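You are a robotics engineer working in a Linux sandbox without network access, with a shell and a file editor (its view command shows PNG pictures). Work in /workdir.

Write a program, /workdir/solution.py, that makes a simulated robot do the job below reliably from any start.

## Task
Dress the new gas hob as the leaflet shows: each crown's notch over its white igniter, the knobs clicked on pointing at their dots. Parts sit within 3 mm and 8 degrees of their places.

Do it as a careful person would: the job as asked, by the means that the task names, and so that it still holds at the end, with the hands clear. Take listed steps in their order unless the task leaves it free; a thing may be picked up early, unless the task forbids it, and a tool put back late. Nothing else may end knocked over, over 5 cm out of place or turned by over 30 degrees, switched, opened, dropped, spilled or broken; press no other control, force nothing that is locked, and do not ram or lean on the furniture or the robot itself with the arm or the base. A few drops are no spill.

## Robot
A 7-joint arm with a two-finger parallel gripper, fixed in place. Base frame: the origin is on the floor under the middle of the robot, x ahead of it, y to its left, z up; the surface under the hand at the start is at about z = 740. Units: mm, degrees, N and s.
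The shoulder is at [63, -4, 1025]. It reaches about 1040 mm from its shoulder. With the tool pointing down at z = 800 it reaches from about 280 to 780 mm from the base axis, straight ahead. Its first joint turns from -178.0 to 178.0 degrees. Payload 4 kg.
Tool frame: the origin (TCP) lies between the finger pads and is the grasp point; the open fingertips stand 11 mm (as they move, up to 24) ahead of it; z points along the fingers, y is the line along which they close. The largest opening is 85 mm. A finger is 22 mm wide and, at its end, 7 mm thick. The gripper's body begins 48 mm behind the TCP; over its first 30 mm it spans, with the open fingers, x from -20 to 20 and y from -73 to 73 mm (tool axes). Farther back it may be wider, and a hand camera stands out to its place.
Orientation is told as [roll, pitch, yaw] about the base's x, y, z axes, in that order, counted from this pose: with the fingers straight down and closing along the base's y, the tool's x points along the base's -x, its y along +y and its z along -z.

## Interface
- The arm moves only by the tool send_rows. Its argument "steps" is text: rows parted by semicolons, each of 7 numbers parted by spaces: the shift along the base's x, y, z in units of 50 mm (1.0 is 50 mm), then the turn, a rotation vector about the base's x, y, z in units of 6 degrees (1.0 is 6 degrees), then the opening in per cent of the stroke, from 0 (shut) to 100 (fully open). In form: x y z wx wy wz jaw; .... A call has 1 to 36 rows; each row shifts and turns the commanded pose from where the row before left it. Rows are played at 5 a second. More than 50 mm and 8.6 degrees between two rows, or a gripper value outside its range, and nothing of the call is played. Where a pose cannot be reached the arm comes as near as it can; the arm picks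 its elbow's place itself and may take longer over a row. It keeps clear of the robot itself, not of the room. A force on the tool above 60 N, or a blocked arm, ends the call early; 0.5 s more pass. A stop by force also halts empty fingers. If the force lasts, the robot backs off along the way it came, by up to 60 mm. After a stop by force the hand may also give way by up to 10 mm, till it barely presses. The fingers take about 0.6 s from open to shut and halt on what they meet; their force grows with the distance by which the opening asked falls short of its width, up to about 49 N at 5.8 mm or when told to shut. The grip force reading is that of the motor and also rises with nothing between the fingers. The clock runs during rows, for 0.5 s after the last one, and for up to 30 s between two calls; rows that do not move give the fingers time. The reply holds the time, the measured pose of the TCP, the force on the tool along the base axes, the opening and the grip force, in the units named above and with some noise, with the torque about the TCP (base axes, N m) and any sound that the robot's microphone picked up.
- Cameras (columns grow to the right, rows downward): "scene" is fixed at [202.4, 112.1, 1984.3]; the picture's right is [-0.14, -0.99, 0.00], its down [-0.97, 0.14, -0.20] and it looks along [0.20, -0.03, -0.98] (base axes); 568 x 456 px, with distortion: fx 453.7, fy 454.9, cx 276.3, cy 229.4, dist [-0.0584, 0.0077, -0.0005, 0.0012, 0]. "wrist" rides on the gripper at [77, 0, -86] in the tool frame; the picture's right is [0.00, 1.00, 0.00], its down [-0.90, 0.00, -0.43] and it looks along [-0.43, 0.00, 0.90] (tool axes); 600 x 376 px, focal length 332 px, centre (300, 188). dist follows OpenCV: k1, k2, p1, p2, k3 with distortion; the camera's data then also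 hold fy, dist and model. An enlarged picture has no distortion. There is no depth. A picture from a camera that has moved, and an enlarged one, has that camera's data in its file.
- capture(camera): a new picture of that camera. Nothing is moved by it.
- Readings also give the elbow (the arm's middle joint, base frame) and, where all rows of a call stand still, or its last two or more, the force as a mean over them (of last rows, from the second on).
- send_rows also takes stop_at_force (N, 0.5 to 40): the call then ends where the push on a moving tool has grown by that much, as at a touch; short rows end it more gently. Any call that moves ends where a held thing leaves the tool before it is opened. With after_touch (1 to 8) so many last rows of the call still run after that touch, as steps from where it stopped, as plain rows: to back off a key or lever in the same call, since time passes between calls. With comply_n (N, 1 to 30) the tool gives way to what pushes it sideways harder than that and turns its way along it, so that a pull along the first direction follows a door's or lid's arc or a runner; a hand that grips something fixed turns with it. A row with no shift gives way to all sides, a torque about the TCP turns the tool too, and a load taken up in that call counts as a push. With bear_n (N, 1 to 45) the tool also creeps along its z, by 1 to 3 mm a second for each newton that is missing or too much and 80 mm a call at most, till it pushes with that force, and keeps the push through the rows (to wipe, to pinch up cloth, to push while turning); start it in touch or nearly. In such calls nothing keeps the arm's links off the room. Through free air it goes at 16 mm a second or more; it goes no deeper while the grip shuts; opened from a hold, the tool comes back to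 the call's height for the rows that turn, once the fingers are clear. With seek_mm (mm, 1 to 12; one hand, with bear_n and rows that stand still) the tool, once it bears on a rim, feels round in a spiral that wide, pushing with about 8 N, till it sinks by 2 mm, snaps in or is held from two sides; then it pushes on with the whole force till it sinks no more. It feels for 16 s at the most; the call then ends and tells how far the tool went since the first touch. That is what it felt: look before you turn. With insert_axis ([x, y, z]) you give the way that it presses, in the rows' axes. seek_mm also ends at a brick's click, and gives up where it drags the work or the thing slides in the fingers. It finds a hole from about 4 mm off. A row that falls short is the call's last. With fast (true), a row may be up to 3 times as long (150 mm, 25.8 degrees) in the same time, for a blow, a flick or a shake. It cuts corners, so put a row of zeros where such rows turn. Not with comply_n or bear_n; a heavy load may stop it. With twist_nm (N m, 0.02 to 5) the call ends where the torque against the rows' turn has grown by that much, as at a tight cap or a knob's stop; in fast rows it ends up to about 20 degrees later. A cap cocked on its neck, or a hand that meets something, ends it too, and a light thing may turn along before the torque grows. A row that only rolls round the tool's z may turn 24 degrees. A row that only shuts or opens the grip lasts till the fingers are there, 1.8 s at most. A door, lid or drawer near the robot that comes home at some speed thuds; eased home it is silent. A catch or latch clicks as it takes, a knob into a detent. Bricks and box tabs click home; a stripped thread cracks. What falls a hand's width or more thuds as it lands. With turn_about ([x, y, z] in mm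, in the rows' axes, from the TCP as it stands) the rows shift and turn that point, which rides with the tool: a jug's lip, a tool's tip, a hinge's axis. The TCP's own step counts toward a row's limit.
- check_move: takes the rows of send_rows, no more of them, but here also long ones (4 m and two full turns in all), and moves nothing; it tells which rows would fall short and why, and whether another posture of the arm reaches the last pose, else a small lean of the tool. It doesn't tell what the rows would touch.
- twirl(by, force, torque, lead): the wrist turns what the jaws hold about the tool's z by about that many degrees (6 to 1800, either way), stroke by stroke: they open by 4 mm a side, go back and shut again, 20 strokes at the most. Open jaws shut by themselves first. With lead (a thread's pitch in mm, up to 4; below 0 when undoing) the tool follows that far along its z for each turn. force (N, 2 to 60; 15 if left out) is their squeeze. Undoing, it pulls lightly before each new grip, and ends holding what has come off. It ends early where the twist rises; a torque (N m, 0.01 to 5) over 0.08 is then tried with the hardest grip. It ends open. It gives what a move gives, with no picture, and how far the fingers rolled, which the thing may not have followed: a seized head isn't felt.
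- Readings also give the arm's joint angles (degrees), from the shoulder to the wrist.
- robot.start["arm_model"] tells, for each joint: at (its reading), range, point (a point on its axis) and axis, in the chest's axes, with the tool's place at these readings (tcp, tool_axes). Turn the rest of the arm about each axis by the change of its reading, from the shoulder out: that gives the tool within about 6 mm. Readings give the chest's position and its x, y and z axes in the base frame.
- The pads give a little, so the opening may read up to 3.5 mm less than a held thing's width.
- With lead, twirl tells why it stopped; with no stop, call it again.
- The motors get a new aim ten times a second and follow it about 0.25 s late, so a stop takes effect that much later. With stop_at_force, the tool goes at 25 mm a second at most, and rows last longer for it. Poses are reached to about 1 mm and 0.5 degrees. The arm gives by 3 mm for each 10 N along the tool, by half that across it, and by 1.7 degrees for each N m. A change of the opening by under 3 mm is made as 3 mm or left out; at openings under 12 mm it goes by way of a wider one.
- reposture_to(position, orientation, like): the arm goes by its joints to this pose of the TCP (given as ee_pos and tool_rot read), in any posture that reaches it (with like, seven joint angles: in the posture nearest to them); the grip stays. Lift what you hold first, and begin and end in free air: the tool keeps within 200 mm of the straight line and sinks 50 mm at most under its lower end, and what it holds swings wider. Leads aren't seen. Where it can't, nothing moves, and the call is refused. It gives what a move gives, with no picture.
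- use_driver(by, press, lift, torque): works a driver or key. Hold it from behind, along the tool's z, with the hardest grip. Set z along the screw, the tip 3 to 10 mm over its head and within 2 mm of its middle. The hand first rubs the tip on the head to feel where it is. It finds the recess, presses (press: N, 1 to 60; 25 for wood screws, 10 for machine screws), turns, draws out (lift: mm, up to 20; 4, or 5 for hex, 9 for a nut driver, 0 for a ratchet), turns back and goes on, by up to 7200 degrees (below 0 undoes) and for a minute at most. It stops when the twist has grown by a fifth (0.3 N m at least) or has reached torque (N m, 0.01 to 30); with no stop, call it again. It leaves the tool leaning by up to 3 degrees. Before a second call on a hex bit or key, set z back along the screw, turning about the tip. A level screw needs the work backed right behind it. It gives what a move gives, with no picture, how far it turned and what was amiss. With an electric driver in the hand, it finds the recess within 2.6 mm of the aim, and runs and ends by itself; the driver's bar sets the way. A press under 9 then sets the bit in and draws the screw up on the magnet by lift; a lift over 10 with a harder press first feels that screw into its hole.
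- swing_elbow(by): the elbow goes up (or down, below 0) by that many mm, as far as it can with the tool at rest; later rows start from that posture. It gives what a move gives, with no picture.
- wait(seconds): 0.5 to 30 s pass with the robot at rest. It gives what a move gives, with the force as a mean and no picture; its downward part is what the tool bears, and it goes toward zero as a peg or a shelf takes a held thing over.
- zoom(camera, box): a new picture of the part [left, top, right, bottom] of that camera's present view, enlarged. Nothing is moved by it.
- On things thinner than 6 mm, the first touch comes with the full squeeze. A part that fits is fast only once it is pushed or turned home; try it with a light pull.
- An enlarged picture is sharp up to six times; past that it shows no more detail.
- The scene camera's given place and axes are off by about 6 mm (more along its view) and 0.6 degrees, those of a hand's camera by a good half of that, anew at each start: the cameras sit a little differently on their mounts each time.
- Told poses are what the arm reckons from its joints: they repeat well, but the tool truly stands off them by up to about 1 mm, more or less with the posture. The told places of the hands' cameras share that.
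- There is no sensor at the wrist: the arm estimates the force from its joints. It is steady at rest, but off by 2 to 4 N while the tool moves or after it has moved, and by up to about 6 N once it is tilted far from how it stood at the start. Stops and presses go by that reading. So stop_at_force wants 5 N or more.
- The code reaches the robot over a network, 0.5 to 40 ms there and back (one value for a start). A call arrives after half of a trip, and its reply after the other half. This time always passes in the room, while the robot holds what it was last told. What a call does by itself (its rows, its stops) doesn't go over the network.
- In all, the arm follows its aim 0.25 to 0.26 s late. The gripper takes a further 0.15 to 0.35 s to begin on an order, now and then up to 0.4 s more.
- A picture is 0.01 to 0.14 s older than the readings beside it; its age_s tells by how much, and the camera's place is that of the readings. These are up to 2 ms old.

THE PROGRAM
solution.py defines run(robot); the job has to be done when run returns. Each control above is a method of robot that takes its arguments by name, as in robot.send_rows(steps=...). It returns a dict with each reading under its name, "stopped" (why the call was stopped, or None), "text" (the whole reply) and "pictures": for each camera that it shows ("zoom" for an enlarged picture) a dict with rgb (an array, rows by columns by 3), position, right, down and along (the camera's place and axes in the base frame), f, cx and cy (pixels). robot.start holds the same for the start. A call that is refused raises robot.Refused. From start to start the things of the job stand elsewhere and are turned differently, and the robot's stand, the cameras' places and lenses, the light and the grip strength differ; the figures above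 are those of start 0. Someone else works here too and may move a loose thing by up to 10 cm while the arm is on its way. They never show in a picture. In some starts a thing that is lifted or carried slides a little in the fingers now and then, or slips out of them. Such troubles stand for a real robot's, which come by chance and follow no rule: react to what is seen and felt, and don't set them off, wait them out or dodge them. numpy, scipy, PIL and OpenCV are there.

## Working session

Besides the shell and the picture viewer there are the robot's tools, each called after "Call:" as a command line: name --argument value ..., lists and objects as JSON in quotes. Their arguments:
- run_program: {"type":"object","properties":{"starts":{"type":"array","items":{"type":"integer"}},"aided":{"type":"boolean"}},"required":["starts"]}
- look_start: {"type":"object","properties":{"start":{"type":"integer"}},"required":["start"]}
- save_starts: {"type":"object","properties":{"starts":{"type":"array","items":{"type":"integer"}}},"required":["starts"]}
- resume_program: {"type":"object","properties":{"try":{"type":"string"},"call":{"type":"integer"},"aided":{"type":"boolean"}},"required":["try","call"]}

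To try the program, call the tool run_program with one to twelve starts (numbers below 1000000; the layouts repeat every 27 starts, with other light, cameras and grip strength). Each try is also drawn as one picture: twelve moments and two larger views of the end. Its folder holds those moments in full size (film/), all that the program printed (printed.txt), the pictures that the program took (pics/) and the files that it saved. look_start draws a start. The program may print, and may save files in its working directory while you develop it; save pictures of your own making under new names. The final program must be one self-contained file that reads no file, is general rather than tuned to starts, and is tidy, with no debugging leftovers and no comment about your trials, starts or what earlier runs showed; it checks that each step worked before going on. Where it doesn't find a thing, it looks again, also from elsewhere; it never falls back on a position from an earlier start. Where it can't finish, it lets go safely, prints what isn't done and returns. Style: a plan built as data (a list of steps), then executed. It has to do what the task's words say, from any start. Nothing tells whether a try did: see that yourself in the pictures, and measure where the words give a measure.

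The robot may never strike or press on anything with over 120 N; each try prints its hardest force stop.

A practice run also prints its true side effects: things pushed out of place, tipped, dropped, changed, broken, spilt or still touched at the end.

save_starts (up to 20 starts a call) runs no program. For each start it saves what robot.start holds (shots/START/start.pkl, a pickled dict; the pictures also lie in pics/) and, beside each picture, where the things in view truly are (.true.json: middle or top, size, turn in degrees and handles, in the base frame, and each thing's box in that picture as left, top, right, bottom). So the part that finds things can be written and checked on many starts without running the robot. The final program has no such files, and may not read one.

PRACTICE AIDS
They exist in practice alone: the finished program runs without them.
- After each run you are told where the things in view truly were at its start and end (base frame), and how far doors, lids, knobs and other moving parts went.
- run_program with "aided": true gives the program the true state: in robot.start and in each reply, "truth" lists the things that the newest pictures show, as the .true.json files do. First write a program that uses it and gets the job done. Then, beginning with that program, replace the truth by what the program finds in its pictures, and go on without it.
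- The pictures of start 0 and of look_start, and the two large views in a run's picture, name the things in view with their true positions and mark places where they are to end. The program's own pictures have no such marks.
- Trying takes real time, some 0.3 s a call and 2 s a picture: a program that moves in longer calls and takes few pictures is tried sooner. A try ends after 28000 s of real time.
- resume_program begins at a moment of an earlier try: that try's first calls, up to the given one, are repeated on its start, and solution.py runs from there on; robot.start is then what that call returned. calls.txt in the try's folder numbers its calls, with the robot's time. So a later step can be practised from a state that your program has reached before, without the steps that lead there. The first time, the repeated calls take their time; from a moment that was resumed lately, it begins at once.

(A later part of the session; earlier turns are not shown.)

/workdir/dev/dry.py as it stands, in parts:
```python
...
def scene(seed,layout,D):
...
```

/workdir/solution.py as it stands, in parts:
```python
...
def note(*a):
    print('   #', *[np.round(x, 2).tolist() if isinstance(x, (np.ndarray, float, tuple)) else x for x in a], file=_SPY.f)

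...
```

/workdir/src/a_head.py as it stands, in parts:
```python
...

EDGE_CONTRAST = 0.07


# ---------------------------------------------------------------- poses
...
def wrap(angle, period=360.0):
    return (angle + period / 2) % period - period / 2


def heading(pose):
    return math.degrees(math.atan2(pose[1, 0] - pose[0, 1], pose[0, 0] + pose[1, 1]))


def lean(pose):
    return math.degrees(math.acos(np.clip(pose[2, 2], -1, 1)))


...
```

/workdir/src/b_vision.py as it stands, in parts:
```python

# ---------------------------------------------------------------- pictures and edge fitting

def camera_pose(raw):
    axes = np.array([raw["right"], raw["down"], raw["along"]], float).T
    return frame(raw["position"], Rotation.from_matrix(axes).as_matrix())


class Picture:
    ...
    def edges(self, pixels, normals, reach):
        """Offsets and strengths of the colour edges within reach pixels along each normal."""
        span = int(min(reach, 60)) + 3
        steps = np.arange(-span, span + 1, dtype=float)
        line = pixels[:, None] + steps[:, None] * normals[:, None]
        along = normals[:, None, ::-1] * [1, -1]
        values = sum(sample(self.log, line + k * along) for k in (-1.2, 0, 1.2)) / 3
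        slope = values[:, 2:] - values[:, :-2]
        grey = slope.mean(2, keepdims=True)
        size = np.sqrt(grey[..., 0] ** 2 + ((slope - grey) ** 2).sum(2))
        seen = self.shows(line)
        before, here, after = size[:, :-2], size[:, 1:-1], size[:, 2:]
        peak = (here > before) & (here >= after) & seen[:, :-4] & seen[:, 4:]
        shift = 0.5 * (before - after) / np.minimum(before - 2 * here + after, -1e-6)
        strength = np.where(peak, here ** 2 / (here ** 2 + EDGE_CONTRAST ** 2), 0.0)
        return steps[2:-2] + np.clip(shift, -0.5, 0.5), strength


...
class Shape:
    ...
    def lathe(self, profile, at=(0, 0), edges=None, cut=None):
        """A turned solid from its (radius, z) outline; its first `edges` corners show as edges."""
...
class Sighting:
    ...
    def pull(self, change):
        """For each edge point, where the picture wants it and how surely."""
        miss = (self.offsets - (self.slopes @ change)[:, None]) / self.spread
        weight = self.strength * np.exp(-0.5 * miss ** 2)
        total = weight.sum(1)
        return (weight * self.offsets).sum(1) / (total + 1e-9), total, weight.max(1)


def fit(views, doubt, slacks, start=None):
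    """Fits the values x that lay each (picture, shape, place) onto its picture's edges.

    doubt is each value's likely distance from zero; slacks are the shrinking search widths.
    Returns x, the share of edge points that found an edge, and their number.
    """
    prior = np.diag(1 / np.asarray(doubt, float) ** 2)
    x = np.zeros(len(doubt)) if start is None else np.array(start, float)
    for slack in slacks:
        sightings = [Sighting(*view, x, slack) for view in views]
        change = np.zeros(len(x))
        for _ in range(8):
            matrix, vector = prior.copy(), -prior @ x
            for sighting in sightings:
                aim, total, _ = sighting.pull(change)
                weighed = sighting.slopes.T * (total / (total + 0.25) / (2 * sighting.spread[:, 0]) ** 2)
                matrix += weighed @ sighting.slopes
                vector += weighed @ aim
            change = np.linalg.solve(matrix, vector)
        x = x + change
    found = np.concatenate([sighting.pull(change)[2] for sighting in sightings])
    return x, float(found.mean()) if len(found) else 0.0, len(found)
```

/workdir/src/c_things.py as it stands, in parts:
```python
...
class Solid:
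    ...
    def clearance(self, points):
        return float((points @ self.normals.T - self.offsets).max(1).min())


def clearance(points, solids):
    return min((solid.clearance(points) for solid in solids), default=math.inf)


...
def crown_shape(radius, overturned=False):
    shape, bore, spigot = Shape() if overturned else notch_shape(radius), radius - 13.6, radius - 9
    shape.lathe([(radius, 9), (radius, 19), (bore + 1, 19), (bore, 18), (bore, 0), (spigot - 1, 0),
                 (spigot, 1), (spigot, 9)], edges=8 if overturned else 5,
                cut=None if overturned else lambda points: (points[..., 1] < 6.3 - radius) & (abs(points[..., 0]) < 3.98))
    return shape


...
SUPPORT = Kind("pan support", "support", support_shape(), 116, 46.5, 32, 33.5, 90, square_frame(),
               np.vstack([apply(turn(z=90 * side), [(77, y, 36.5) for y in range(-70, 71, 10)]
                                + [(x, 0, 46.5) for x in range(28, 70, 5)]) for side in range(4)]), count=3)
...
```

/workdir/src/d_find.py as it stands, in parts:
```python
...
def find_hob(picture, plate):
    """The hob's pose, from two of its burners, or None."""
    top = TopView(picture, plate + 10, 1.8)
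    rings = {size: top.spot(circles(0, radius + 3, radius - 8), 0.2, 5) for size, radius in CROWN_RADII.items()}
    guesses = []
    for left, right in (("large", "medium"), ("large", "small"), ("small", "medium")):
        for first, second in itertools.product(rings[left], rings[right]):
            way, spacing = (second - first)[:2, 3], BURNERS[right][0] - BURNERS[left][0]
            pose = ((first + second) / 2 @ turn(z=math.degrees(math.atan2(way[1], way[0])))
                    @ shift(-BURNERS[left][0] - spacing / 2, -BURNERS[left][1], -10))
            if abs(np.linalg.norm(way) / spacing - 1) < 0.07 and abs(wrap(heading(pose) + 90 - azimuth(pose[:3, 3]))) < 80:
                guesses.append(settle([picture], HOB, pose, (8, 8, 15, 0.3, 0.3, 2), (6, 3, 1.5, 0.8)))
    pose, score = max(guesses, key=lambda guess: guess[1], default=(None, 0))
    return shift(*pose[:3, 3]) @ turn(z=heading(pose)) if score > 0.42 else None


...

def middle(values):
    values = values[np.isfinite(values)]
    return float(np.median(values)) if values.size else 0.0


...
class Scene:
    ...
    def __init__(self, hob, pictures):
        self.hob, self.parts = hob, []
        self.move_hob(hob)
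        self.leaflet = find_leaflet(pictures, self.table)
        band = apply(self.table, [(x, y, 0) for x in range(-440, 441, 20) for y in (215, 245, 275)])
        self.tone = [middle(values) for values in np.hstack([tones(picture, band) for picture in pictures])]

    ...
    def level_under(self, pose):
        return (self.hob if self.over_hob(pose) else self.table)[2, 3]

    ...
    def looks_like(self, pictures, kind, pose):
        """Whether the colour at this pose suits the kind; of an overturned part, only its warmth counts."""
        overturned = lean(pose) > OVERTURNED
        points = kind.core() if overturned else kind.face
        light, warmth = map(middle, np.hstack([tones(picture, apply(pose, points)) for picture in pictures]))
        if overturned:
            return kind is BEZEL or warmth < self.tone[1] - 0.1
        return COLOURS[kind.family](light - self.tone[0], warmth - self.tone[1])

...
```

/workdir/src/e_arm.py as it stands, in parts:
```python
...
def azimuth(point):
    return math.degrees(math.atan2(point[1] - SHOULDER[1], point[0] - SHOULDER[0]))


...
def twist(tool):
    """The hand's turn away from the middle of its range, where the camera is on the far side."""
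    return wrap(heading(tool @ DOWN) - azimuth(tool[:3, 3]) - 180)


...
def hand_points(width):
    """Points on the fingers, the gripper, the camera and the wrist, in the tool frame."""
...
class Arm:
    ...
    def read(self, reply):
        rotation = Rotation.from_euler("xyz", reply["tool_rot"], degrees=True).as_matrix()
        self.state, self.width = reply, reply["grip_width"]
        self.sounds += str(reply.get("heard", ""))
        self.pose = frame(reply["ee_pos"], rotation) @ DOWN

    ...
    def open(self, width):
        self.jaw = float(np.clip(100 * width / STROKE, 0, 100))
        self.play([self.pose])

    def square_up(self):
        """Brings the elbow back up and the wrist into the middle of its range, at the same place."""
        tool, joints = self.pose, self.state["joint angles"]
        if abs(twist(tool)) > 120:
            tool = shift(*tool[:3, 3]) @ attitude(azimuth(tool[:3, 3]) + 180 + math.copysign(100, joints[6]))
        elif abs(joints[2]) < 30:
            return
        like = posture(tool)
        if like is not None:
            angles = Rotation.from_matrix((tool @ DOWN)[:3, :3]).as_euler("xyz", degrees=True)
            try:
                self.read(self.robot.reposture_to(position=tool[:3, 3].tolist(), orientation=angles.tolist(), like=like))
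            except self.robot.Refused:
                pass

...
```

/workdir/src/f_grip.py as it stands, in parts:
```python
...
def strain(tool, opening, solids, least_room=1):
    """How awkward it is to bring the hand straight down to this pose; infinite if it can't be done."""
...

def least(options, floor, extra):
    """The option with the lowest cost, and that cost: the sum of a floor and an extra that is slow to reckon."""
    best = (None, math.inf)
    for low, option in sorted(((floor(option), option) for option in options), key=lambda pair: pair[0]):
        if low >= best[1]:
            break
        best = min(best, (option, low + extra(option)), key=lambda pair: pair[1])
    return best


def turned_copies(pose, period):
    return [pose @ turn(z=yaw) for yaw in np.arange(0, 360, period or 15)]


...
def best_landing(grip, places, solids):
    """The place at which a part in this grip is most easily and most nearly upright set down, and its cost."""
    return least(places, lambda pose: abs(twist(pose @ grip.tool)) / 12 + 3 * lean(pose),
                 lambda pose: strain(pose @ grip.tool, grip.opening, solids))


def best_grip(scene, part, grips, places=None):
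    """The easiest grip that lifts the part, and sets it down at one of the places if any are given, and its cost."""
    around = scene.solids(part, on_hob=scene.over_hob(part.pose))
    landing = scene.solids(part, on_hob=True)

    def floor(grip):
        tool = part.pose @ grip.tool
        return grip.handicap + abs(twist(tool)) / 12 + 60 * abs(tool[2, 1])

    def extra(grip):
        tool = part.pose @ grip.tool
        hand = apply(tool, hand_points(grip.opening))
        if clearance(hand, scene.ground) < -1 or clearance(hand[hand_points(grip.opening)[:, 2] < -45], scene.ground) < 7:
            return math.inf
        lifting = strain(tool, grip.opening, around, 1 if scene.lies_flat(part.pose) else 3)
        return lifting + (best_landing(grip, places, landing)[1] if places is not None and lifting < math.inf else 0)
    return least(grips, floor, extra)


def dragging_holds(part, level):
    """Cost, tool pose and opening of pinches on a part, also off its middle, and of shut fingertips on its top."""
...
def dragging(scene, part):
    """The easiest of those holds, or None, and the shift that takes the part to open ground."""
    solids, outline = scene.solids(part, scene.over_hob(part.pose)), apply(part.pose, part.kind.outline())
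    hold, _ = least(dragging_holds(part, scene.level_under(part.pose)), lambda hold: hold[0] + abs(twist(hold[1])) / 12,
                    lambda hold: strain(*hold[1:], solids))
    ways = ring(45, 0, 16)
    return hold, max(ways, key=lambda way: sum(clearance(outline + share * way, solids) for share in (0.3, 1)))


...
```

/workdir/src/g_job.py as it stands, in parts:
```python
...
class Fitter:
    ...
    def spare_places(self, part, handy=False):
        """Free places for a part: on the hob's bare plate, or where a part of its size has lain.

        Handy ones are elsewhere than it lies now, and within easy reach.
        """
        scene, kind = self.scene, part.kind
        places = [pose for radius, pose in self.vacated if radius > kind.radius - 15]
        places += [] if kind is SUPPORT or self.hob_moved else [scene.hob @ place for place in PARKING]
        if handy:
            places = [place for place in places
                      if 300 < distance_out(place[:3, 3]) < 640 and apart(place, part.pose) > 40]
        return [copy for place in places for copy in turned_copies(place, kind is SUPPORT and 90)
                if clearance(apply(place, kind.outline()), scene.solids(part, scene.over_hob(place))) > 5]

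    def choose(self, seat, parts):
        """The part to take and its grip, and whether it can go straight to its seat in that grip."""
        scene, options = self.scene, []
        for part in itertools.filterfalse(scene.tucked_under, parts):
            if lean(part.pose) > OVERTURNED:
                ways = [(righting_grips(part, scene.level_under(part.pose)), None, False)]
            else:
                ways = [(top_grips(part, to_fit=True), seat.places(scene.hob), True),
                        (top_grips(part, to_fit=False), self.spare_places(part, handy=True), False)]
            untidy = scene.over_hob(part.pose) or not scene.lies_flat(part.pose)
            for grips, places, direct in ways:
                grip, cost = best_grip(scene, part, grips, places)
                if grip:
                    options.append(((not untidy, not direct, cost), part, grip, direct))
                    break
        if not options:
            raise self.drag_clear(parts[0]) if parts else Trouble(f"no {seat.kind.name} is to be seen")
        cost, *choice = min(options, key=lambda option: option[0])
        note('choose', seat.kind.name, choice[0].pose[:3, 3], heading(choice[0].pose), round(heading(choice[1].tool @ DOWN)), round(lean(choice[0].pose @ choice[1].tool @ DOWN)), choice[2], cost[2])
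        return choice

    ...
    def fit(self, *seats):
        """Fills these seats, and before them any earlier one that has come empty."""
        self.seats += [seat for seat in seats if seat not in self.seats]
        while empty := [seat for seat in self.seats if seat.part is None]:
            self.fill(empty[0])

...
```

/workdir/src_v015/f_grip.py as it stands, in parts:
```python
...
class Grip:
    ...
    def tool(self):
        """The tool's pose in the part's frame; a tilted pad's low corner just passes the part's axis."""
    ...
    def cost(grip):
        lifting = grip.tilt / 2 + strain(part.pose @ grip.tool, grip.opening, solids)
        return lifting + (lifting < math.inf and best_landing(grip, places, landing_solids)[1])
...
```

Call:
run_program --starts '[28,34,37,38,39,40]' --aided true

```text
start 28: the program ran to its end; ended at 2027 s after 1020 calls; force stops 0; side effects: none; picture: runs/029_start28/film.png
truly, at the start (base frame, mm): large burner crown middle [568.0, 142.0, 749.0], turned 44.0 degrees; small burner crown middle [679.0, 142.0, 749.0], turned -57.0 degrees; medium burner crown middle [505.0, 67.0, 749.0], turned -55.0 degrees; large burner cap middle [628.0, -99.0, 747.0], turned -97.0 degrees; small burner cap middle [545.0, -4.0, 747.0], turned -102.0 degrees; medium burner cap middle [698.0, -31.0, 747.0], turned -48.0 degrees; brass knob bezel middle [486.0, 549.0, 744.0], turned -44.0 degrees; brass knob bezel middle [520.0, 439.0, 744.0], turned -48.0 degrees; brass knob bezel middle [584.0, 403.0, 744.0], turned -29.0 degrees; pan support middle [19.0, 667.0, 763.0], turned -47.0 degrees; pan support middle [155.0, 804.0, 763.0], turned -45.0 degrees; pan support middle [387.0, 728.0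, 763.0], turned 91.0 degrees; hob knob middle [669.0, 323.0, 752.0], turned 153.0 degrees; hob knob middle [779.0, 247.0, 752.0], turned -89.0 degrees; hob knob middle [755.0, 173.0, 752.0], turned -144.0 degrees; gas hob middle [326.0, 368.0, 772.0], turned -45.0 degrees
truly, at the end (base frame, mm): large burner crown middle [233.0, 527.0, 794.0], turned -45.0 degrees; medium burner crown middle [485.0, 275.0, 794.0], turned -45.0 degrees; large burner cap middle [233.0, 527.0, 805.0], turned -29.0 degrees; small burner cap middle [358.0, 401.0, 805.0], turned 96.0 degrees; medium burner cap middle [485.0, 275.0, 805.0], turned 31.0 degrees; brass knob bezel middle [195.0, 358.0, 788.0], turned -45.0 degrees; brass knob bezel middle [315.0, 237.0, 788.0], turned -54.0 degrees; brass knob bezel middle [255.0, 297.0, 788.0], turned -11.0 degrees; pan support middle [232.0, 527.0, 807.0], turned -45.0 degrees; pan support middle [484.0, 275.0, 807.0], turned -135.0 degrees; pan support middle [358.0, 401.0, 807.0], turned 45.0 degrees; hob knob middle [315.0, 237.0, 805.0], turned -44.0 degrees; hob knob middle [255.0, 297.0, 805.0], turned -44.0 degrees; hob knob middle [194.0, 357.0, 805.0], turned -45.0 degrees; gas hob middle [326.0, 368.0, 772.0], turned -45.0 degrees
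the large crown slipped out of the fingers; trying again
the small crown slipped out of the fingers; trying again
the medium crown slipped out of the fingers; trying again
the large cap slipped out of the fingers; trying again
the small cap slipped out of the fingers; trying again
the medium cap slipped out of the fingers; trying again
the bezel slipped out of the fingers; trying again
the bezel slipped out of the fingers; trying again
the bezel slipped out of the fingers; trying again
the knob slipped out of the fingers; trying again
the knob slipped out of the fingers; trying again
the pan support slipped out of the fingers; trying again
the pan support slipped out of the fingers; trying again
the pan support slipped out of the fingers; trying again
The hob is dressed.

start 34: the program ran to its end; ended at 2036 s after 992 calls; force stops 0; side effects: none; picture: runs/029_start34/film.png
truly, at the start (base frame, mm): large burner crown middle [532.0, -305.0, 749.0], turned -156.0 degrees; small burner crown middle [658.0, -293.0, 749.0], turned -102.0 degrees; medium burner crown middle [357.0, -401.0, 749.0], turned -155.0 degrees; large burner cap middle [456.0, -524.0, 747.0], turned -177.0 degrees; small burner cap middle [321.0, -304.0, 747.0], turned 79.0 degrees; medium burner cap middle [548.0, -453.0, 747.0], turned -175.0 degrees; brass knob bezel middle [722.0, 60.0, 744.0], turned 107.0 degrees; brass knob bezel middle [757.0, -21.0, 744.0], turned 44.0 degrees; brass knob bezel middle [707.0, -143.0, 744.0], turned -159.0 degrees; pan support middle [457.0, 557.0, 763.0], turned 86.0 degrees; pan support middle [763.0, 450.0, 763.0], turned -65.0 degrees; pan support middle [796.0, 235.0, 763.0], turned -93.0 degrees; hob knob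 middle [708.0, -215.0, 752.0], turned -91.0 degrees; hob knob middle [760.0, -396.0, 752.0], turned 93.0 degrees; hob knob middle [693.0, -388.0, 752.0], turned 129.0 degrees; gas hob middle [491.0, 30.0, 772.0], turned -90.0 degrees
truly, at the end (base frame, mm): large burner crown middle [537.0, 209.0, 794.0], turned -90.0 degrees; medium burner crown middle [537.0, -148.0, 794.0], turned -90.0 degrees; large burner cap middle [537.0, 209.0, 805.0], turned 95.0 degrees; small burner cap middle [536.0, 30.0, 805.0], turned 170.0 degrees; medium burner cap middle [536.0, -148.0, 805.0], turned -44.0 degrees; brass knob bezel middle [391.0, 115.0, 788.0], turned 129.0 degrees; brass knob bezel middle [390.0, -55.0, 788.0], turned 180.0 degrees; brass knob bezel middle [391.0, 30.0, 788.0], turned -129.0 degrees; pan support middle [537.0, 209.0, 807.0], turned 0.0 degrees; pan support middle [537.0, -148.0, 807.0], turned -90.0 degrees; pan support middle [536.0, 30.0, 807.0], turned -90.0 degrees; hob knob middle [390.0, 115.0, 805.0], turned -91.0 degrees; hob knob middle [390.0, -55.0, 805.0], turned -92.0 degrees; hob knob middle [390.0, 30.0, 805.0], turned -90.0 degrees; gas hob middle [491.0, 30.0, 772.0], turned -90.0 degrees
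the large crown slipped out of the fingers; trying again
the small crown slipped out of the fingers; trying again
the small crown lies where it can't be lifted; trying again
the medium crown slipped out of the fingers; trying again
the large cap slipped out of the fingers; trying again
the medium cap slipped out of the fingers; trying again
the medium cap is no longer where it was; trying again
the bezel slipped out of the fingers; trying again
the bezel lies where it can't be lifted; trying again
the knob slipped out of the fingers; trying again
the knob slipped out of the fingers; trying again
the knob slipped out of the fingers; trying again
the pan support slipped out of the fingers; trying again
the pan support is no longer where it was; trying again
The hob is dressed.

start 37: the program ran to its end; ended at 2073 s after 1008 calls; force stops 0; side effects: none; picture: runs/029_start37/film.png
truly, at the start (base frame, mm): large burner crown middle [429.0, -174.0, 749.0], turned -27.0 degrees; small burner crown middle [603.0, -188.0, 749.0], turned 15.0 degrees; medium burner crown middle [307.0, -210.0, 749.0], turned 103.0 degrees; large burner cap middle [790.0, -327.0, 747.0], turned 59.0 degrees; small burner cap middle [525.0, -397.0, 747.0], turned 113.0 degrees; medium burner cap middle [427.0, -272.0, 747.0], turned 158.0 degrees; brass knob bezel middle [680.0, 206.0, 744.0], turned 110.0 degrees; brass knob bezel middle [690.0, 70.0, 744.0], turned 174.0 degrees; brass knob bezel middle [620.0, -276.0, 744.0], turned -7.0 degrees; pan support middle [388.0, 608.0, 763.0], turned 159.0 degrees; pan support middle [649.0, 621.0, 763.0], turned -156.0 degrees; pan support middle [716.0, 367.0, 763.0], turned -89.0 degrees; hob knob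 middle [700.0, -58.0, 752.0], turned 117.0 degrees; hob knob middle [688.0, -240.0, 752.0], turned -125.0 degrees; hob knob middle [534.0, -185.0, 752.0], turned 109.0 degrees
truly, at the end (base frame, mm): large burner crown middle [487.0, 359.0, 794.0], turned -90.0 degrees; medium burner crown middle [487.0, 2.0, 794.0], turned -90.0 degrees; large burner cap middle [487.0, 359.0, 805.0], turned 25.0 degrees; small burner cap middle [486.0, 180.0, 805.0], turned -178.0 degrees; medium burner cap middle [487.0, 2.0, 805.0], turned -130.0 degrees; brass knob bezel middle [340.0, 180.0, 788.0], turned 125.0 degrees; brass knob bezel middle [340.0, 95.0, 788.0], turned 158.0 degrees; brass knob bezel middle [341.0, 265.0, 788.0], turned -89.0 degrees; pan support middle [486.0, 358.0, 807.0], turned 90.0 degrees; pan support middle [486.0, 2.0, 807.0], turned -90.0 degrees; pan support middle [486.0, 180.0, 807.0], turned -90.0 degrees; hob knob middle [340.0, 95.0, 805.0], turned -90.0 degrees; hob knob middle [340.0, 265.0, 805.0], turned -90.0 degrees; hob knob middle [340.0, 180.0, 805.0], turned -90.0 degrees; gas hob middle [441.0, 180.0, 772.0], turned -90.0 degrees
the large crown slipped out of the fingers; trying again
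the small crown slipped out of the fingers; trying again
the medium crown slipped out of the fingers; trying again
the arm was stopped on its way (it ended off its aim); trying again
the large cap slipped out of the fingers; trying again
the large cap is no longer where it was; trying again
the small cap slipped out of the fingers; trying again
the medium cap slipped out of the fingers; trying again
the bezel slipped out of the fingers; trying again
the bezel slipped out of the fingers; trying again
the knob slipped out of the fingers; trying again
the knob slipped out of the fingers; trying again
the knob slipped out of the fingers; trying again
the pan support slipped out of the fingers; trying again
the pan support slipped out of the fingers; trying again
The hob is dressed.

start 38: the program ran to its end; ended at 2081 s after 1015 calls; force stops 0; side effects: none; picture: runs/029_start38/film.png
truly, at the start (base frame, mm): large burner crown middle [443.0, -316.0, 749.0], turned -85.0 degrees; small burner crown middle [564.0, -341.0, 749.0], turned -179.0 degrees; medium burner crown middle [332.0, -305.0, 749.0], turned 144.0 degrees; large burner cap middle [575.0, -448.0, 747.0], turned -145.0 degrees; small burner cap middle [400.0, -398.0, 747.0], turned 144.0 degrees; medium burner cap middle [360.0, -519.0, 747.0], turned 21.0 degrees; brass knob bezel middle [683.0, 60.0, 744.0], turned -82.0 degrees; brass knob bezel middle [686.0, -19.0, 744.0], turned -115.0 degrees; brass knob bezel middle [697.0, -123.0, 744.0], turned 136.0 degrees; pan support middle [466.0, 456.0, 763.0], turned -20.0 degrees; pan support middle [766.0, 449.0, 763.0], turned 40.0 degrees; pan support middle [770.0, 204.0, 763.0], turned 12.0 degrees; hob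 knob middle [716.0, -238.0, 752.0], turned -166.0 degrees; hob knob middle [632.0, -359.0, 752.0], turned -57.0 degrees; hob knob middle [687.0, -526.0, 752.0], turned 139.0 degrees
truly, at the end (base frame, mm): large burner crown middle [537.0, 208.0, 794.0], turned -90.0 degrees; medium burner crown middle [536.0, -148.0, 794.0], turned -90.0 degrees; large burner cap middle [537.0, 208.0, 805.0], turned -93.0 degrees; small burner cap middle [537.0, 30.0, 805.0], turned -156.0 degrees; medium burner cap middle [536.0, -148.0, 805.0], turned 18.0 degrees; brass knob bezel middle [390.0, -54.0, 788.0], turned -91.0 degrees; brass knob bezel middle [391.0, 30.0, 788.0], turned -120.0 degrees; brass knob bezel middle [390.0, 115.0, 788.0], turned 167.0 degrees; pan support middle [537.0, 208.0, 807.0], turned -90.0 degrees; pan support middle [537.0, -148.0, 807.0], turned 0.0 degrees; pan support middle [537.0, 30.0, 807.0], turned 0.0 degrees; hob knob middle [390.0, 115.0, 805.0], turned -91.0 degrees; hob knob middle [390.0, 30.0, 805.0], turned -90.0 degrees; hob knob middle [390.0, -55.0, 805.0], turned -88.0 degrees; gas hob middle [491.0, 30.0, 772.0], turned -90.0 degrees
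the large crown slipped out of the fingers; trying again
the small crown slipped out of the fingers; trying again
the small crown lies where it can't be lifted; trying again
the medium crown slipped out of the fingers; trying again
the large cap slipped out of the fingers; trying again
the medium cap slipped out of the fingers; trying again
the bezel slipped out of the fingers; trying again
the bezel slipped out of the fingers; trying again
the knob slipped out of the fingers; trying again
the knob slipped out of the fingers; trying again
the knob slipped out of the fingers; trying again
the pan support slipped out of the fingers; trying again
the pan support slipped out of the fingers; trying again
the pan support slipped out of the fingers; trying again
The hob is dressed.

start 39: the program ran to its end; ended at 1627 s after 854 calls; force stops 0; side effects: none; picture: runs/029_start39/film.png
truly, at the start (base frame, mm): large burner crown middle [444.0, -267.0, 749.0], turned -58.0 degrees; small burner crown middle [540.0, -275.0, 749.0], turned -148.0 degrees; medium burner crown middle [296.0, -291.0, 749.0], turned 91.0 degrees; large burner cap middle [607.0, -422.0, 747.0], turned 59.0 degrees; small burner cap middle [322.0, -409.0, 747.0], turned -33.0 degrees; medium burner cap middle [479.0, -387.0, 747.0], turned -17.0 degrees; brass knob bezel middle [654.0, 51.0, 744.0], turned -177.0 degrees; brass knob bezel middle [692.0, -110.0, 744.0], turned 129.0 degrees; brass knob bezel middle [641.0, -190.0, 744.0], turned 122.0 degrees; pan support middle [439.0, 576.0, 763.0], turned 25.0 degrees; pan support middle [686.0, 498.0, 763.0], turned 86.0 degrees; pan support middle [811.0, 251.0, 763.0], turned 33.0 degrees; hob knob middle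 [667.0, -262.0, 752.0], turned -180.0 degrees; hob knob middle [625.0, -336.0, 752.0], turned -92.0 degrees; hob knob middle [711.0, -434.0, 752.0], turned -46.0 degrees
truly, at the end (base frame, mm): large burner crown middle [487.0, 258.0, 794.0], turned -90.0 degrees; medium burner crown middle [487.0, -99.0, 794.0], turned -90.0 degrees; large burner cap middle [487.0, 258.0, 805.0], turned 119.0 degrees; small burner cap middle [487.0, 80.0, 805.0], turned 27.0 degrees; medium burner cap middle [486.0, -99.0, 805.0], turned -97.0 degrees; brass knob bezel middle [340.0, 165.0, 788.0], turned -144.0 degrees; brass knob bezel middle [340.0, -5.0, 788.0], turned -179.0 degrees; brass knob bezel middle [341.0, 80.0, 788.0], turned 152.0 degrees; pan support middle [487.0, 258.0, 807.0], turned 0.0 degrees; pan support middle [486.0, -98.0, 807.0], turned 0.0 degrees; pan support middle [487.0, 80.0, 807.0], turned 0.0 degrees; hob knob middle [340.0, 165.0, 805.0], turned -91.0 degrees; hob knob middle [340.0, 80.0, 805.0], turned -90.0 degrees; hob knob middle [340.0, -5.0, 805.0], turned -90.0 degrees; gas hob middle [441.0, 80.0, 772.0], turned -90.0 degrees
the large crown slipped out of the fingers; trying again
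the small crown slipped out of the fingers; trying again
the medium cap slipped out of the fingers; trying again
the bezel slipped out of the fingers; trying again
the bezel slipped out of the fingers; trying again
the knob slipped out of the fingers; trying again
the knob slipped out of the fingers; trying again
the pan support slipped out of the fingers; trying again
the pan support slipped out of the fingers; trying again
the pan support slipped out of the fingers; trying again
the pan support slipped out of the fingers; trying again
the pan support slipped out of the fingers; trying again
the pan support slipped out of the fingers; trying again
The hob is dressed.

start 40: the program ran to its end; ended at 2260 s after 1152 calls; force stops 0; side effects: none; picture: runs/029_start40/film.png
truly, at the start (base frame, mm): large burner crown middle [419.0, -392.0, 749.0], turned -169.0 degrees; small burner crown middle [558.0, -401.0, 749.0], turned 168.0 degrees; medium burner crown middle [308.0, -389.0, 749.0], turned 34.0 degrees; large burner cap middle [604.0, -522.0, 747.0], turned 115.0 degrees; small burner cap middle [305.0, -566.0, 747.0], turned 131.0 degrees; medium burner cap middle [472.0, -536.0, 747.0], turned -57.0 degrees; brass knob bezel middle [664.0, 27.0, 744.0], turned 15.0 degrees; brass knob bezel middle [640.0, -66.0, 744.0], turned 21.0 degrees; brass knob bezel middle [644.0, -187.0, 744.0], turned 147.0 degrees; pan support middle [390.0, 401.0, 763.0], turned -61.0 degrees; pan support middle [643.0, 442.0, 763.0], turned -13.0 degrees; pan support middle [754.0, 190.0, 763.0], turned 162.0 degrees; hob knob middle [669.0, -315.0, 752.0], turned 178.0 degrees; hob knob middle [635.0, -432.0, 752.0], turned 63.0 degrees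; hob knob middle [828.0, -513.0, 752.0], turned 57.0 degrees; gas hob middle [440.0, -20.0, 772.0], turned -90.0 degrees
truly, at the end (base frame, mm): large burner crown middle [487.0, 158.0, 794.0], turned -90.0 degrees; medium burner crown middle [486.0, -198.0, 794.0], turned -90.0 degrees; large burner cap middle [488.0, 159.0, 805.0], turned 180.0 degrees; small burner cap middle [486.0, -20.0, 805.0], turned -102.0 degrees; medium burner cap middle [486.0, -198.0, 805.0], turned 40.0 degrees; brass knob bezel middle [341.0, 65.0, 788.0], turned 31.0 degrees; brass knob bezel middle [340.0, -20.0, 788.0], turned 19.0 degrees; brass knob bezel middle [340.0, -105.0, 788.0], turned 119.0 degrees; pan support middle [487.0, 158.0, 807.0], turned -90.0 degrees; pan support middle [487.0, -198.0, 807.0], turned -90.0 degrees; pan support middle [486.0, -21.0, 807.0], turned -180.0 degrees; hob knob middle [340.0, 65.0, 805.0], turned -88.0 degrees; hob knob middle [340.0, -20.0, 805.0], turned -88.0 degrees; hob knob middle [340.0, -105.0, 805.0], turned -86.0 degrees; gas hob middle [441.0, -20.0, 772.0], turned -90.0 degrees
the large crown slipped out of the fingers; trying again
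the small crown slipped out of the fingers; trying again
the medium crown slipped out of the fingers; trying again
the large cap slipped out of the fingers; trying again
the small cap slipped out of the fingers; trying again
the medium cap slipped out of the fingers; trying again
the bezel slipped out of the fingers; trying again
the bezel slipped out of the fingers; trying again
the bezel slipped out of the fingers; trying again
the knob slipped out of the fingers; trying again
the knob slipped out of the fingers; trying again
the pan support slipped out of the fingers; trying again
the pan support slipped out of the fingers; trying again
the pan support slipped out of the fingers; trying again
the pan support slipped out of the fingers; trying again
The hob is dressed.
```

```bash
cd /workdir; ls runs | tail -8; python dev/rep.py 029 | grep -v '# INJ\|# slip\|slipped out\|# traced\|heard' | cut -c1-190 | head -90
```

```text
027_start36
028_start33
029_start28
029_start34
029_start37
029_start38
029_start39
029_start40
== 029_start28
   # REVIEWED medium crown 0.32 2.83 0.63 0.0 0.67 
   # REVIEWED small crown 1.41 1.92 0.54 0.0 0.75 
   # REVIEWED small crown 1.26 2.14 0.57 0.03 0.74 
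   # REVIEWED bezel 0.04 -0.8 1.74 0.0 0.91 
   # REVIEWED bezel 0.77 -0.42 1.64 0.0 0.91 
   # REVIEWED bezel 0.3 -0.7 1.72 0.0 0.91 
   # REVIEWED bezel 0.22 -0.8 1.63 0.0 0.9 
   placed 15 lowered 15 slides 0 tilts 0 0 0 64P 0 0 0 0 14 0 52P 70P 0 0 4 0 0 0 0 0 0 8 0 8 0 70P 0 0 18 16 6 24 0 calls 1020
== 029_start34
   # TROUBLE the small crown lies where it can't be lifted @call 112
   # pick sight [558.86, -383.65, 739.75] 0.0 0.0 @call 397
   # TROUBLE the medium cap is no longer where it was @call 397
   # TROUBLE the bezel lies where it can't be lifted @call 559
   # TROUBLE the pan support is no longer where it was @call 920
   placed 15 lowered 15 slides 0 tilts 0 0 0 64P 0 0 0 0 64P 0 0 0 64P 0 0 0 8 0 0 0P 0 8 0 24P 8 0 0 16 8 calls 992
== 029_start37
    164 ]  {'out of reach, approached as far as the arm can': 'row 22 (row 22: joint 1 at its end (1 is at the shoulder); short by 11.0 mm and 3.0 degrees)'}
    165 ]  {'out of reach, approached as far as the arm can': 'row 1 (row 1: joint 1 at its end (1 is at the shoulder); short by 9.0 mm and 2.0 degrees)'}
   # TROUBLE the arm was stopped on its way (it ended off its aim) @call 165
   # pick sight [674.14, -259.34, 740.16] 0.0 0.0 @call 234
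   # TROUBLE the large cap is no longer where it was @call 234
   placed 15 lowered 15 slides 0 tilts 0 0 0 20 0 64P 0 24 64P 0 0 0 0 64P 0 0 0 0 0 8 0 0 0 0 0 16P 0 0 16 16 32 13 calls 1008
== 029_start38
   # TROUBLE the small crown lies where it can't be lifted @call 107
   # REVIEWED medium crown 1.04 1.46 0.48 0.04 0.73 
   # REVIEWED medium crown 0.96 1.38 0.51 0.04 0.72 
   # REVIEWED large cap 0.59 -1.32 0.12 0.0 0.88 
   placed 15 lowered 15 slides 0 tilts 0 0 0 64P 0 0 58P 0 0 0 0 0 64P 70P 0 0 0 21 0 0 0 0 0 0 24P 16P 0 0 0 16 16 24 8 calls 1015
== 029_start39
   # REVIEWED bezel 0.05 -0.81 1.51 0.0 0.89 
   # REVIEWED bezel 0.68 -0.89 1.53 0.0 0.9 
    640 ] stopped in row 4: the held thing left the tool; the commanded pose is now the measured one {'stopped in row 4': 'the held thing left the tool; the commanded pose is now the measure
    722 ] stopped in row 5: the held thing left the tool; the commanded pose is now the measured one {'stopped in row 5': 'the held thing left the tool; the commanded pose is now the measure
    782 ] stopped in row 5: the held thing left the tool; the commanded pose is now the measured one {'stopped in row 5': 'the held thing left the tool; the commanded pose is now the measure
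   placed 15 lowered 15 slides 1 tilts 0 0 0 0 0 0 0 0 64P 0 0 0 0 0 0 0 32P 0 0 16P 0 0 0 16 16 16 24 24 16 16 calls 854
== 029_start40
   #    mark 0.49 @call 114
   # lowered 0.49 4.85 0.23 0.0 [1.0, 1.2, 1.1]  @call 533
   # REVIEWED bezel 0.5 -0.69 2.06 0.0 0.92 
   # REVIEWED bezel 0.55 -0.68 1.99 0.0 0.92 
   # PLACED knob 0.07 0.15 0.59 2.66 0.74 snap
    951 ] stopped in row 5: the held thing left the tool; the commanded pose is now the measured one {'stopped in row 5': 'the held thing left the tool; the commanded pose is now the measure
   # REVIEWED large cap 1.82 -0.9 0.27 0.0 0.79 
   # REVIEWED knob 0.12 -0.03 0.61 2.76 0.81 
   placed 15 lowered 15 slides 1 tilts 0 0 0 1 0 1 16 4 0 64P 0 0 64P 0 0 0 0 0 0 8 0 58P 0P 0 8 48P 64P 16P 0 0 1 3 8 13 8 18 calls 1152
```

```bash
cd /workdir; grep -n 'note(' src/*.py | cut -c1-110; echo; awk 'length>120{print FILENAME":"FNR": "length}' src/*.py; python -m pyflakes --version 2>&1 | head -1
```

```text
src/g_job.py:116:        note('hob', hob[:3, 3], heading(hob), 'touch', height, 'mount', mount[:3, 3], score)
src/g_job.py:122:        note('parts', len(self.scene.parts), 'leaflet', self.scene.leaflet is not None)
src/g_job.py:131:            note('follow hob', hob[:3, 3], heading(hob), score)
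src/g_job.py:143:                note('search', kind.name)
src/g_job.py:157:            note('suspect', kind.name, suspect.centre[:3, 3], lean(suspect.pose), suspect.bel
src/g_job.py:162:                note('traced', kind.name, part.centre[:3, 3], heading(part.pose), lean(part.p
src/g_job.py:174:            note('   mark', evidence)
src/g_job.py:191:        note('   hob_in', x, score, count)
src/g_job.py:211:            note('slip', part.pose[:3, 3])
src/g_job.py:246:        note('choose', seat.kind.name, choice[0].pose[:3, 3], heading(choice[0].pose), round(
src/g_job.py:252:        note('drag', way, hold and (hold[0], hold[2]))
src/g_job.py:285:        note('pick sight', pose[:3, 3], heading(pose), score)
src/g_job.py:306:        note('gripped', arm.width, gap(arm.pose, tool))
src/g_job.py:324:            note('   hold', gap(self.arm.pose @ self.hold, pose), score)
src/g_job.py:340:            note('   miss', aside, above, tipped, turned)
src/g_job.py:360:            note('lowered', aside, above, tipped, turned, arm.state['force'], arm.sounds)
src/g_job.py:386:        note('aside', landing is not None and (landing[:3, 3].round().tolist(), round(lean(la
src/g_job.py:417:        note('PLACED' if not part.fitted else 'REVIEWED', part.kind.name, aside, above, tippe
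src/g_job.py:494:                note('TROUBLE', trouble)

src/c_things.py:52: 122
src/d_find.py:77: 123
src/e_arm.py:170: 121
src/f_grip.py:105: 122
src/g_job.py:246: 198
src/g_job.py:386: 159
src/g_job.py:417: 127
python3.13: No module named pyflakes
```

```bash
cd /workdir; for c in 640 722 782; do grep -B7 -A1 "^$c " runs/029_start39/trace.txt | cut -c1-175; echo; done; grep -B7 -A1 "^951 " runs/029_start40/trace.txt | cut -c1-175; echo; for f in runs/0[12]*/trace.txt; do n=$(grep -c 'held thing left' $f); [ $n -gt 0 ] && echo $f $(grep -A1 'held thing left' $f | grep -c slip) $(grep -A3 'held thing left' $f | grep TROUBLE | awk '{print $4,$5}' | tr '\n' ';'); done
```

```text
635 zoom 285
   # pick sight [812.18, 250.74, 740.99] 33.05 0.9
636 1177.8 send 5  [778.4, 228.9, 826.6] [-0.1, 15.7, -146.9] F [0.9, -0.6, -1.6] w 27.2 q [19, 63, 11, 45, -18, 59, 25]  
637 1179.9 send 8 {'stop_at_force': 8} [778.4, 228.6, 797.6] [-0.1, 15.6, -146.9] F [-1.8, -1.2, -0.1] w 27.2 q [20, 64, 12, 46, -19, 56, 26]  
638 1181.2 send 1  [778.2, 228.7, 797.7] [0.3, 15.9, -146.8] F [0.1, -1.6, -0.6] w 6.8 q [20, 64, 13, 47, -19, 55, 26]  {'mean force': [-0.03, -1.5, -0.56]}
   # gripped 6.8 [[-0.06, -0.11, -0.12], [0.3, 0.07, -0.06]]
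639 1182.9 send 6  [777.4, 228.7, 847.4] [0.3, 15.5, -146.8] F [-0.3, -0.8, -9.0] w 6.8 q [20, 61, 13, 44, -18, 61, 25]  
640 1184.3 send 9  [778.0, 229.0, 901.7] [0.4, 16.0, -146.7] F [-0.6, -1.4, -1.2] w 0.0 q [20, 59, 13, 40, -17, 68, 24] stopped in row 4: the held thing left the tool; the com
   # INJ pan support [-171.91, 370.74, 60.06]

717 capture 319
718 zoom 320
   # pick sight [686.92, 497.68, 741.18] 85.92 0.9
719 1354.5 send 5  [643.3, 500.4, 825.2] [0.0, 24.2, 176.0] F [0.8, -0.6, -0.7] w 27.2 q [60, 68, 40, 42, -21, 60, -44]  
720 1356.6 send 8 {'stop_at_force': 8} [643.2, 501.9, 797.1] [0.4, 23.5, 176.1] F [-1.4, -0.9, -1.1] w 27.2 q [59, 71, 39, 42, -21, 58, -44]  
721 1357.7 send 1  [643.2, 501.6, 796.9] [0.4, 23.5, 176.1] F [-1.1, -1.6, -1.8] w 6.8 q [59, 71, 39, 42, -21, 58, -44]  {'mean force': [-1.3, -1.33, -1.35]}
   # gripped 6.8 [[0.06, -0.8, -0.28], [0.33, -0.52, -0.02]]
722 1358.9 send 6  [643.6, 501.7, 845.2] [0.2, 23.6, 176.0] F [1.3, -0.8, -1.9] w 0.0 q [59, 68, 39, 39, -20, 63, -44] stopped in row 5: the held thing left the tool; the comm
   # slip [687.46, 498.39, 789.55]

777 capture 343
778 zoom 344
   # pick sight [674.81, 496.18, 740.85] 83.96 0.91
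779 1509.3 send 5  [634.3, 500.5, 827.0] [0.1, 16.1, 174.2] F [0.3, -1.3, -2.8] w 26.9 q [54, 71, 35, 29, -22, 73, -45]  
780 1511.4 send 8 {'stop_at_force': 8} [634.1, 501.0, 796.6] [0.1, 16.1, 173.7] F [-0.2, -1.3, -1.1] w 26.9 q [54, 73, 37, 31, -24, 70, -45]  
781 1512.7 send 1  [634.2, 500.9, 796.8] [0.1, 16.1, 173.8] F [0.1, -1.7, -0.7] w 6.8 q [54, 73, 37, 31, -24, 70, -45]  {'mean force': [-0.13, -1.5, -0.71]}
   # gripped 6.8 [[0.22, -0.44, 0.64], [0.11, 0.09, 0.19]]
782 1514.2 send 6  [634.0, 500.9, 844.3] [0.1, 16.1, 173.6] F [-0.1, -0.6, -1.3] w 0.0 q [53, 71, 37, 27, -23, 76, -46] stopped in row 5: the held thing left the tool; the com
   # slip [674.62, 496.23, 788.35]

946 capture 404
947 zoom 405
   # pick sight [486.32, 159.84, 789.5] 1.32 0.89
948 1937.1 send 5  [451.3, 158.8, 875.2] [-0.4, 0.7, -178.9] F [0.3, 1.7, 0.7] w 26.5 q [12, 28, -14, 106, 9, 46, -29]  
949 1939.2 send 8 {'stop_at_force': 8} [451.2, 158.5, 846.8] [-0.3, 0.7, -178.9] F [0.8, 0.5, 0.8] w 26.5 q [13, 31, -13, 108, 10, 42, -30]  
950 1940.5 send 1  [451.4, 157.5, 844.9] [-0.1, 0.6, -179.2] F [0.8, -0.9, 0.7] w 6.7 q [13, 31, -13, 108, 10, 42, -30]  {'mean force': [0.91, 0.62, 1.28]}
   # gripped 6.7 [[0.2, 1.4, 1.68], [0.05, -0.13, 0.52]]
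951 1941.8 send 6  [452.2, 159.3, 894.9] [-0.3, 0.8, -178.5] F [1.3, 0.3, 0.9] w 0.0 q [12, 26, -14, 104, 8, 50, -28] stopped in row 5: the held thing left the tool; the comma
   # slip [487.33, 160.51, 839.62]

runs/015_start1/trace.txt 1 pan support;
runs/015_start6/trace.txt 2 medium cap;bezel slipped;
runs/016_start7/trace.txt 2 large crown;small crown;
runs/019_start6/trace.txt 1 pan support;
runs/019_start7/trace.txt 2 small crown;knob slipped;
runs/020_start11/trace.txt 1 small crown;
runs/020_start6/trace.txt 2 small cap;knob slipped;
runs/025_start29/trace.txt 2 medium cap;medium cap;
runs/027_start33/trace.txt 1 knob slipped;
runs/027_start35/trace.txt 2 bezel slipped;bezel slipped;
runs/029_start39/trace.txt 3 pan support;pan support;pan support;
runs/029_start40/trace.txt 1 pan support;
```

```bash
cd /workdir; cp -r src src_before_tidy; python - <<'E'
import re,glob
def sub(f,a,b,n=1):
    s=open(f).read(); assert s.count(a)==n,(f,a,s.count(a)); open(f,'w').write(s.replace(a,b))
sub('src/c_things.py','''    shape.lathe([(radius, 9), (radius, 19), (bore + 1, 19), (bore, 18), (bore, 0), (spigot - 1, 0),
                 (spigot, 1), (spigot, 9)], edges=8 if overturned else 5,
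                cut=None if overturned else lambda points: (points[..., 1] < 6.3 - radius) & (abs(points[..., 0]) < 3.98))
''','''
    def notch(points):
        return (points[..., 1] < 6.3 - radius) & (abs(points[..., 0]) < 3.98)
    shape.lathe([(radius, 9), (radius, 19), (bore + 1, 19), (bore, 18), (bore, 0), (spigot - 1, 0),
                 (spigot, 1), (spigot, 9)], edges=8 if overturned else 5, cut=None if overturned else notch)
''')
sub('src/d_find.py','''            if abs(np.linalg.norm(way) / spacing - 1) < 0.07 and abs(wrap(heading(pose) + 90 - azimuth(pose[:3, 3]))) < 80:
''','''            faces_arm = abs(wrap(heading(pose) + 90 - azimuth(pose[:3, 3]))) < 80
            if faces_arm and abs(np.linalg.norm(way) / spacing - 1) < 0.07:
''')
sub('src/e_arm.py','''                self.read(self.robot.reposture_to(position=tool[:3, 3].tolist(), orientation=angles.tolist(), like=like))
''','''                self.read(self.robot.reposture_to(position=tool[:3, 3].tolist(), orientation=angles.tolist(),
                                                  like=like))
''')
sub('src/f_grip.py','''        if clearance(hand, scene.ground) < -1 or clearance(hand[hand_points(grip.opening)[:, 2] < -45], scene.ground) < 7:
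''','''        body = hand[hand_points(grip.opening)[:, 2] < -45]
        if clearance(hand, scene.ground) < -1 or clearance(body, scene.ground) < 7:
''')
sub('src/d_find.py','def middle(values):','def typical(values):')
sub('src/d_find.py','[middle(values) for','[typical(values) for')
sub('src/d_find.py','map(middle, ','map(typical, ')
sub('src/f_grip.py','def least(options','def cheapest(options')
sub('src/f_grip.py','''    return least(places, lambda pose: abs(twist(pose @ grip.tool)) / 12 + 3 * lean(pose),
                 lambda''','''    return cheapest(places, lambda pose: abs(twist(pose @ grip.tool)) / 12 + 3 * lean(pose),
                    lambda''')
sub('src/f_grip.py','return least(grips, floor, extra)','return cheapest(grips, floor, extra)')
sub('src/f_grip.py','''    hold, _ = least(dragging_holds(part, scene.level_under(part.pose)), lambda hold: hold[0] + abs(twist(hold[1])) / 12,
                    lambda hold: strain(*hold[1:], solids))
''','''    hold, _ = cheapest(dragging_holds(part, scene.level_under(part.pose)),
                       lambda hold: hold[0] + abs(twist(hold[1])) / 12, lambda hold: strain(*hold[1:], solids))
''')
sub('src/g_job.py','''        return [copy for place in places for copy in turned_copies(place, kind is SUPPORT and 90)''','''        return [turned for place in places for turned in turned_copies(place, 90 if kind is SUPPORT else 0)''')
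sub('src/g_job.py','cost, *choice = min(options','_, *choice = min(options')
sub('src/g_job.py',', choice[2], cost[2])',', choice[2], _[2])')
sub('src/b_vision.py','def fit(views, doubt, slacks, start=None):','def fit(views, doubt, slacks):')
sub('src/b_vision.py','x = np.zeros(len(doubt)) if start is None else np.array(start, float)','x = np.zeros(len(doubt))')
sub('src/b_vision.py','found = np.concatenate([sighting.pull(change)[2] for sighting in sightings])','found = np.concatenate([[], *(sighting.pull(change)[2] for sighting in sightings)])')
sub('src/b_vision.py','''        shift = 0.5 * (before - after)''','''        fraction = 0.5 * (before - after)''')
sub('src/b_vision.py','np.clip(shift, -0.5, 0.5)','np.clip(fraction, -0.5, 0.5)')
sub('src/a_head.py','''EDGE_CONTRAST = 0.07

''','')
sub('src/b_vision.py','''pictures and edge fitting

''','''pictures and edge fitting

EDGE_CONTRAST = 0.07    # the step in log brightness that counts as half an edge


''')
E
cat > final.sh <<'E'
cd /workdir; cat src/*.py | grep -v '^ *note(' > solution.py; python -c "import solution"
E
sh final.sh; sed -n 1,22p solution.py; wc -l solution.py; awk 'length>120{print FNR": "length}' solution.py; grep -n -i 'note(\|truth\|open(.*\.\(pkl\|json\|txt\)\|pickle\|debug\|trial\b' solution.py
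python - <<'E'
import ast,collections,re
s=open('/workdir/solution.py').read(); t=ast.parse(s)
words=collections.Counter(re.findall(r'[A-Za-z_]\w*',s))
for n in ast.walk(t):
    if isinstance(n,(ast.FunctionDef,ast.ClassDef)) and words[n.name]<2 and not n.name.startswith('__'): print('unused def',n.name)
    if isinstance(n,ast.FunctionDef):
        st={x.id for x in ast.walk(n) if isinstance(x,ast.Name) and isinstance(x.ctx,ast.Store)}|{a.arg for a in n.args.args}
        ld={x.id for x in ast.walk(n) if isinstance(x,ast.Name) and isinstance(x.ctx,ast.Load)}
        if st-ld-{'_','self'}: print('unused in',n.name,st-ld-{'_','self'})
for n in t.body:
    if isinstance(n,ast.Assign):
        for x in ast.walk(n.targets[0]):
            if isinstance(x,ast.Name) and words[x.id]<2: print('unused const',x.id)
E
grep -n '\bleast(\|\bmiddle(' solution.py
```

```text
"""Dresses the gas hob in the leaflet's order: crowns, caps, bezels, knobs, pan supports.

Lengths are in mm, angles in degrees, forces in N. Poses are 4 x 4 matrices.
"""
import copy
import itertools
import math
from dataclasses import dataclass
from functools import lru_cache

import cv2
import numpy as np
from scipy.spatial.transform import Rotation


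# ---------------------------------------------------------------- poses

def frame(position=(0, 0, 0), rotation=np.eye(3)):
    pose = np.eye(4)
    pose[:3, :3], pose[:3, 3] = rotation, position
    return pose

1785 solution.py
1601:        for trial in range(4):
1603:            if trial % 2:
```

```bash
cd /workdir; sed -i 's/for trial in range(4):/for attempt in range(4):/; s/if trial % 2:/if attempt % 2:/' src/g_job.py; sh final.sh; md5sum solution.py; grep -c 'note(' solution.py
```

```text
dae4fca9450fd777796d69df9f6ab9be  solution.py
0
```

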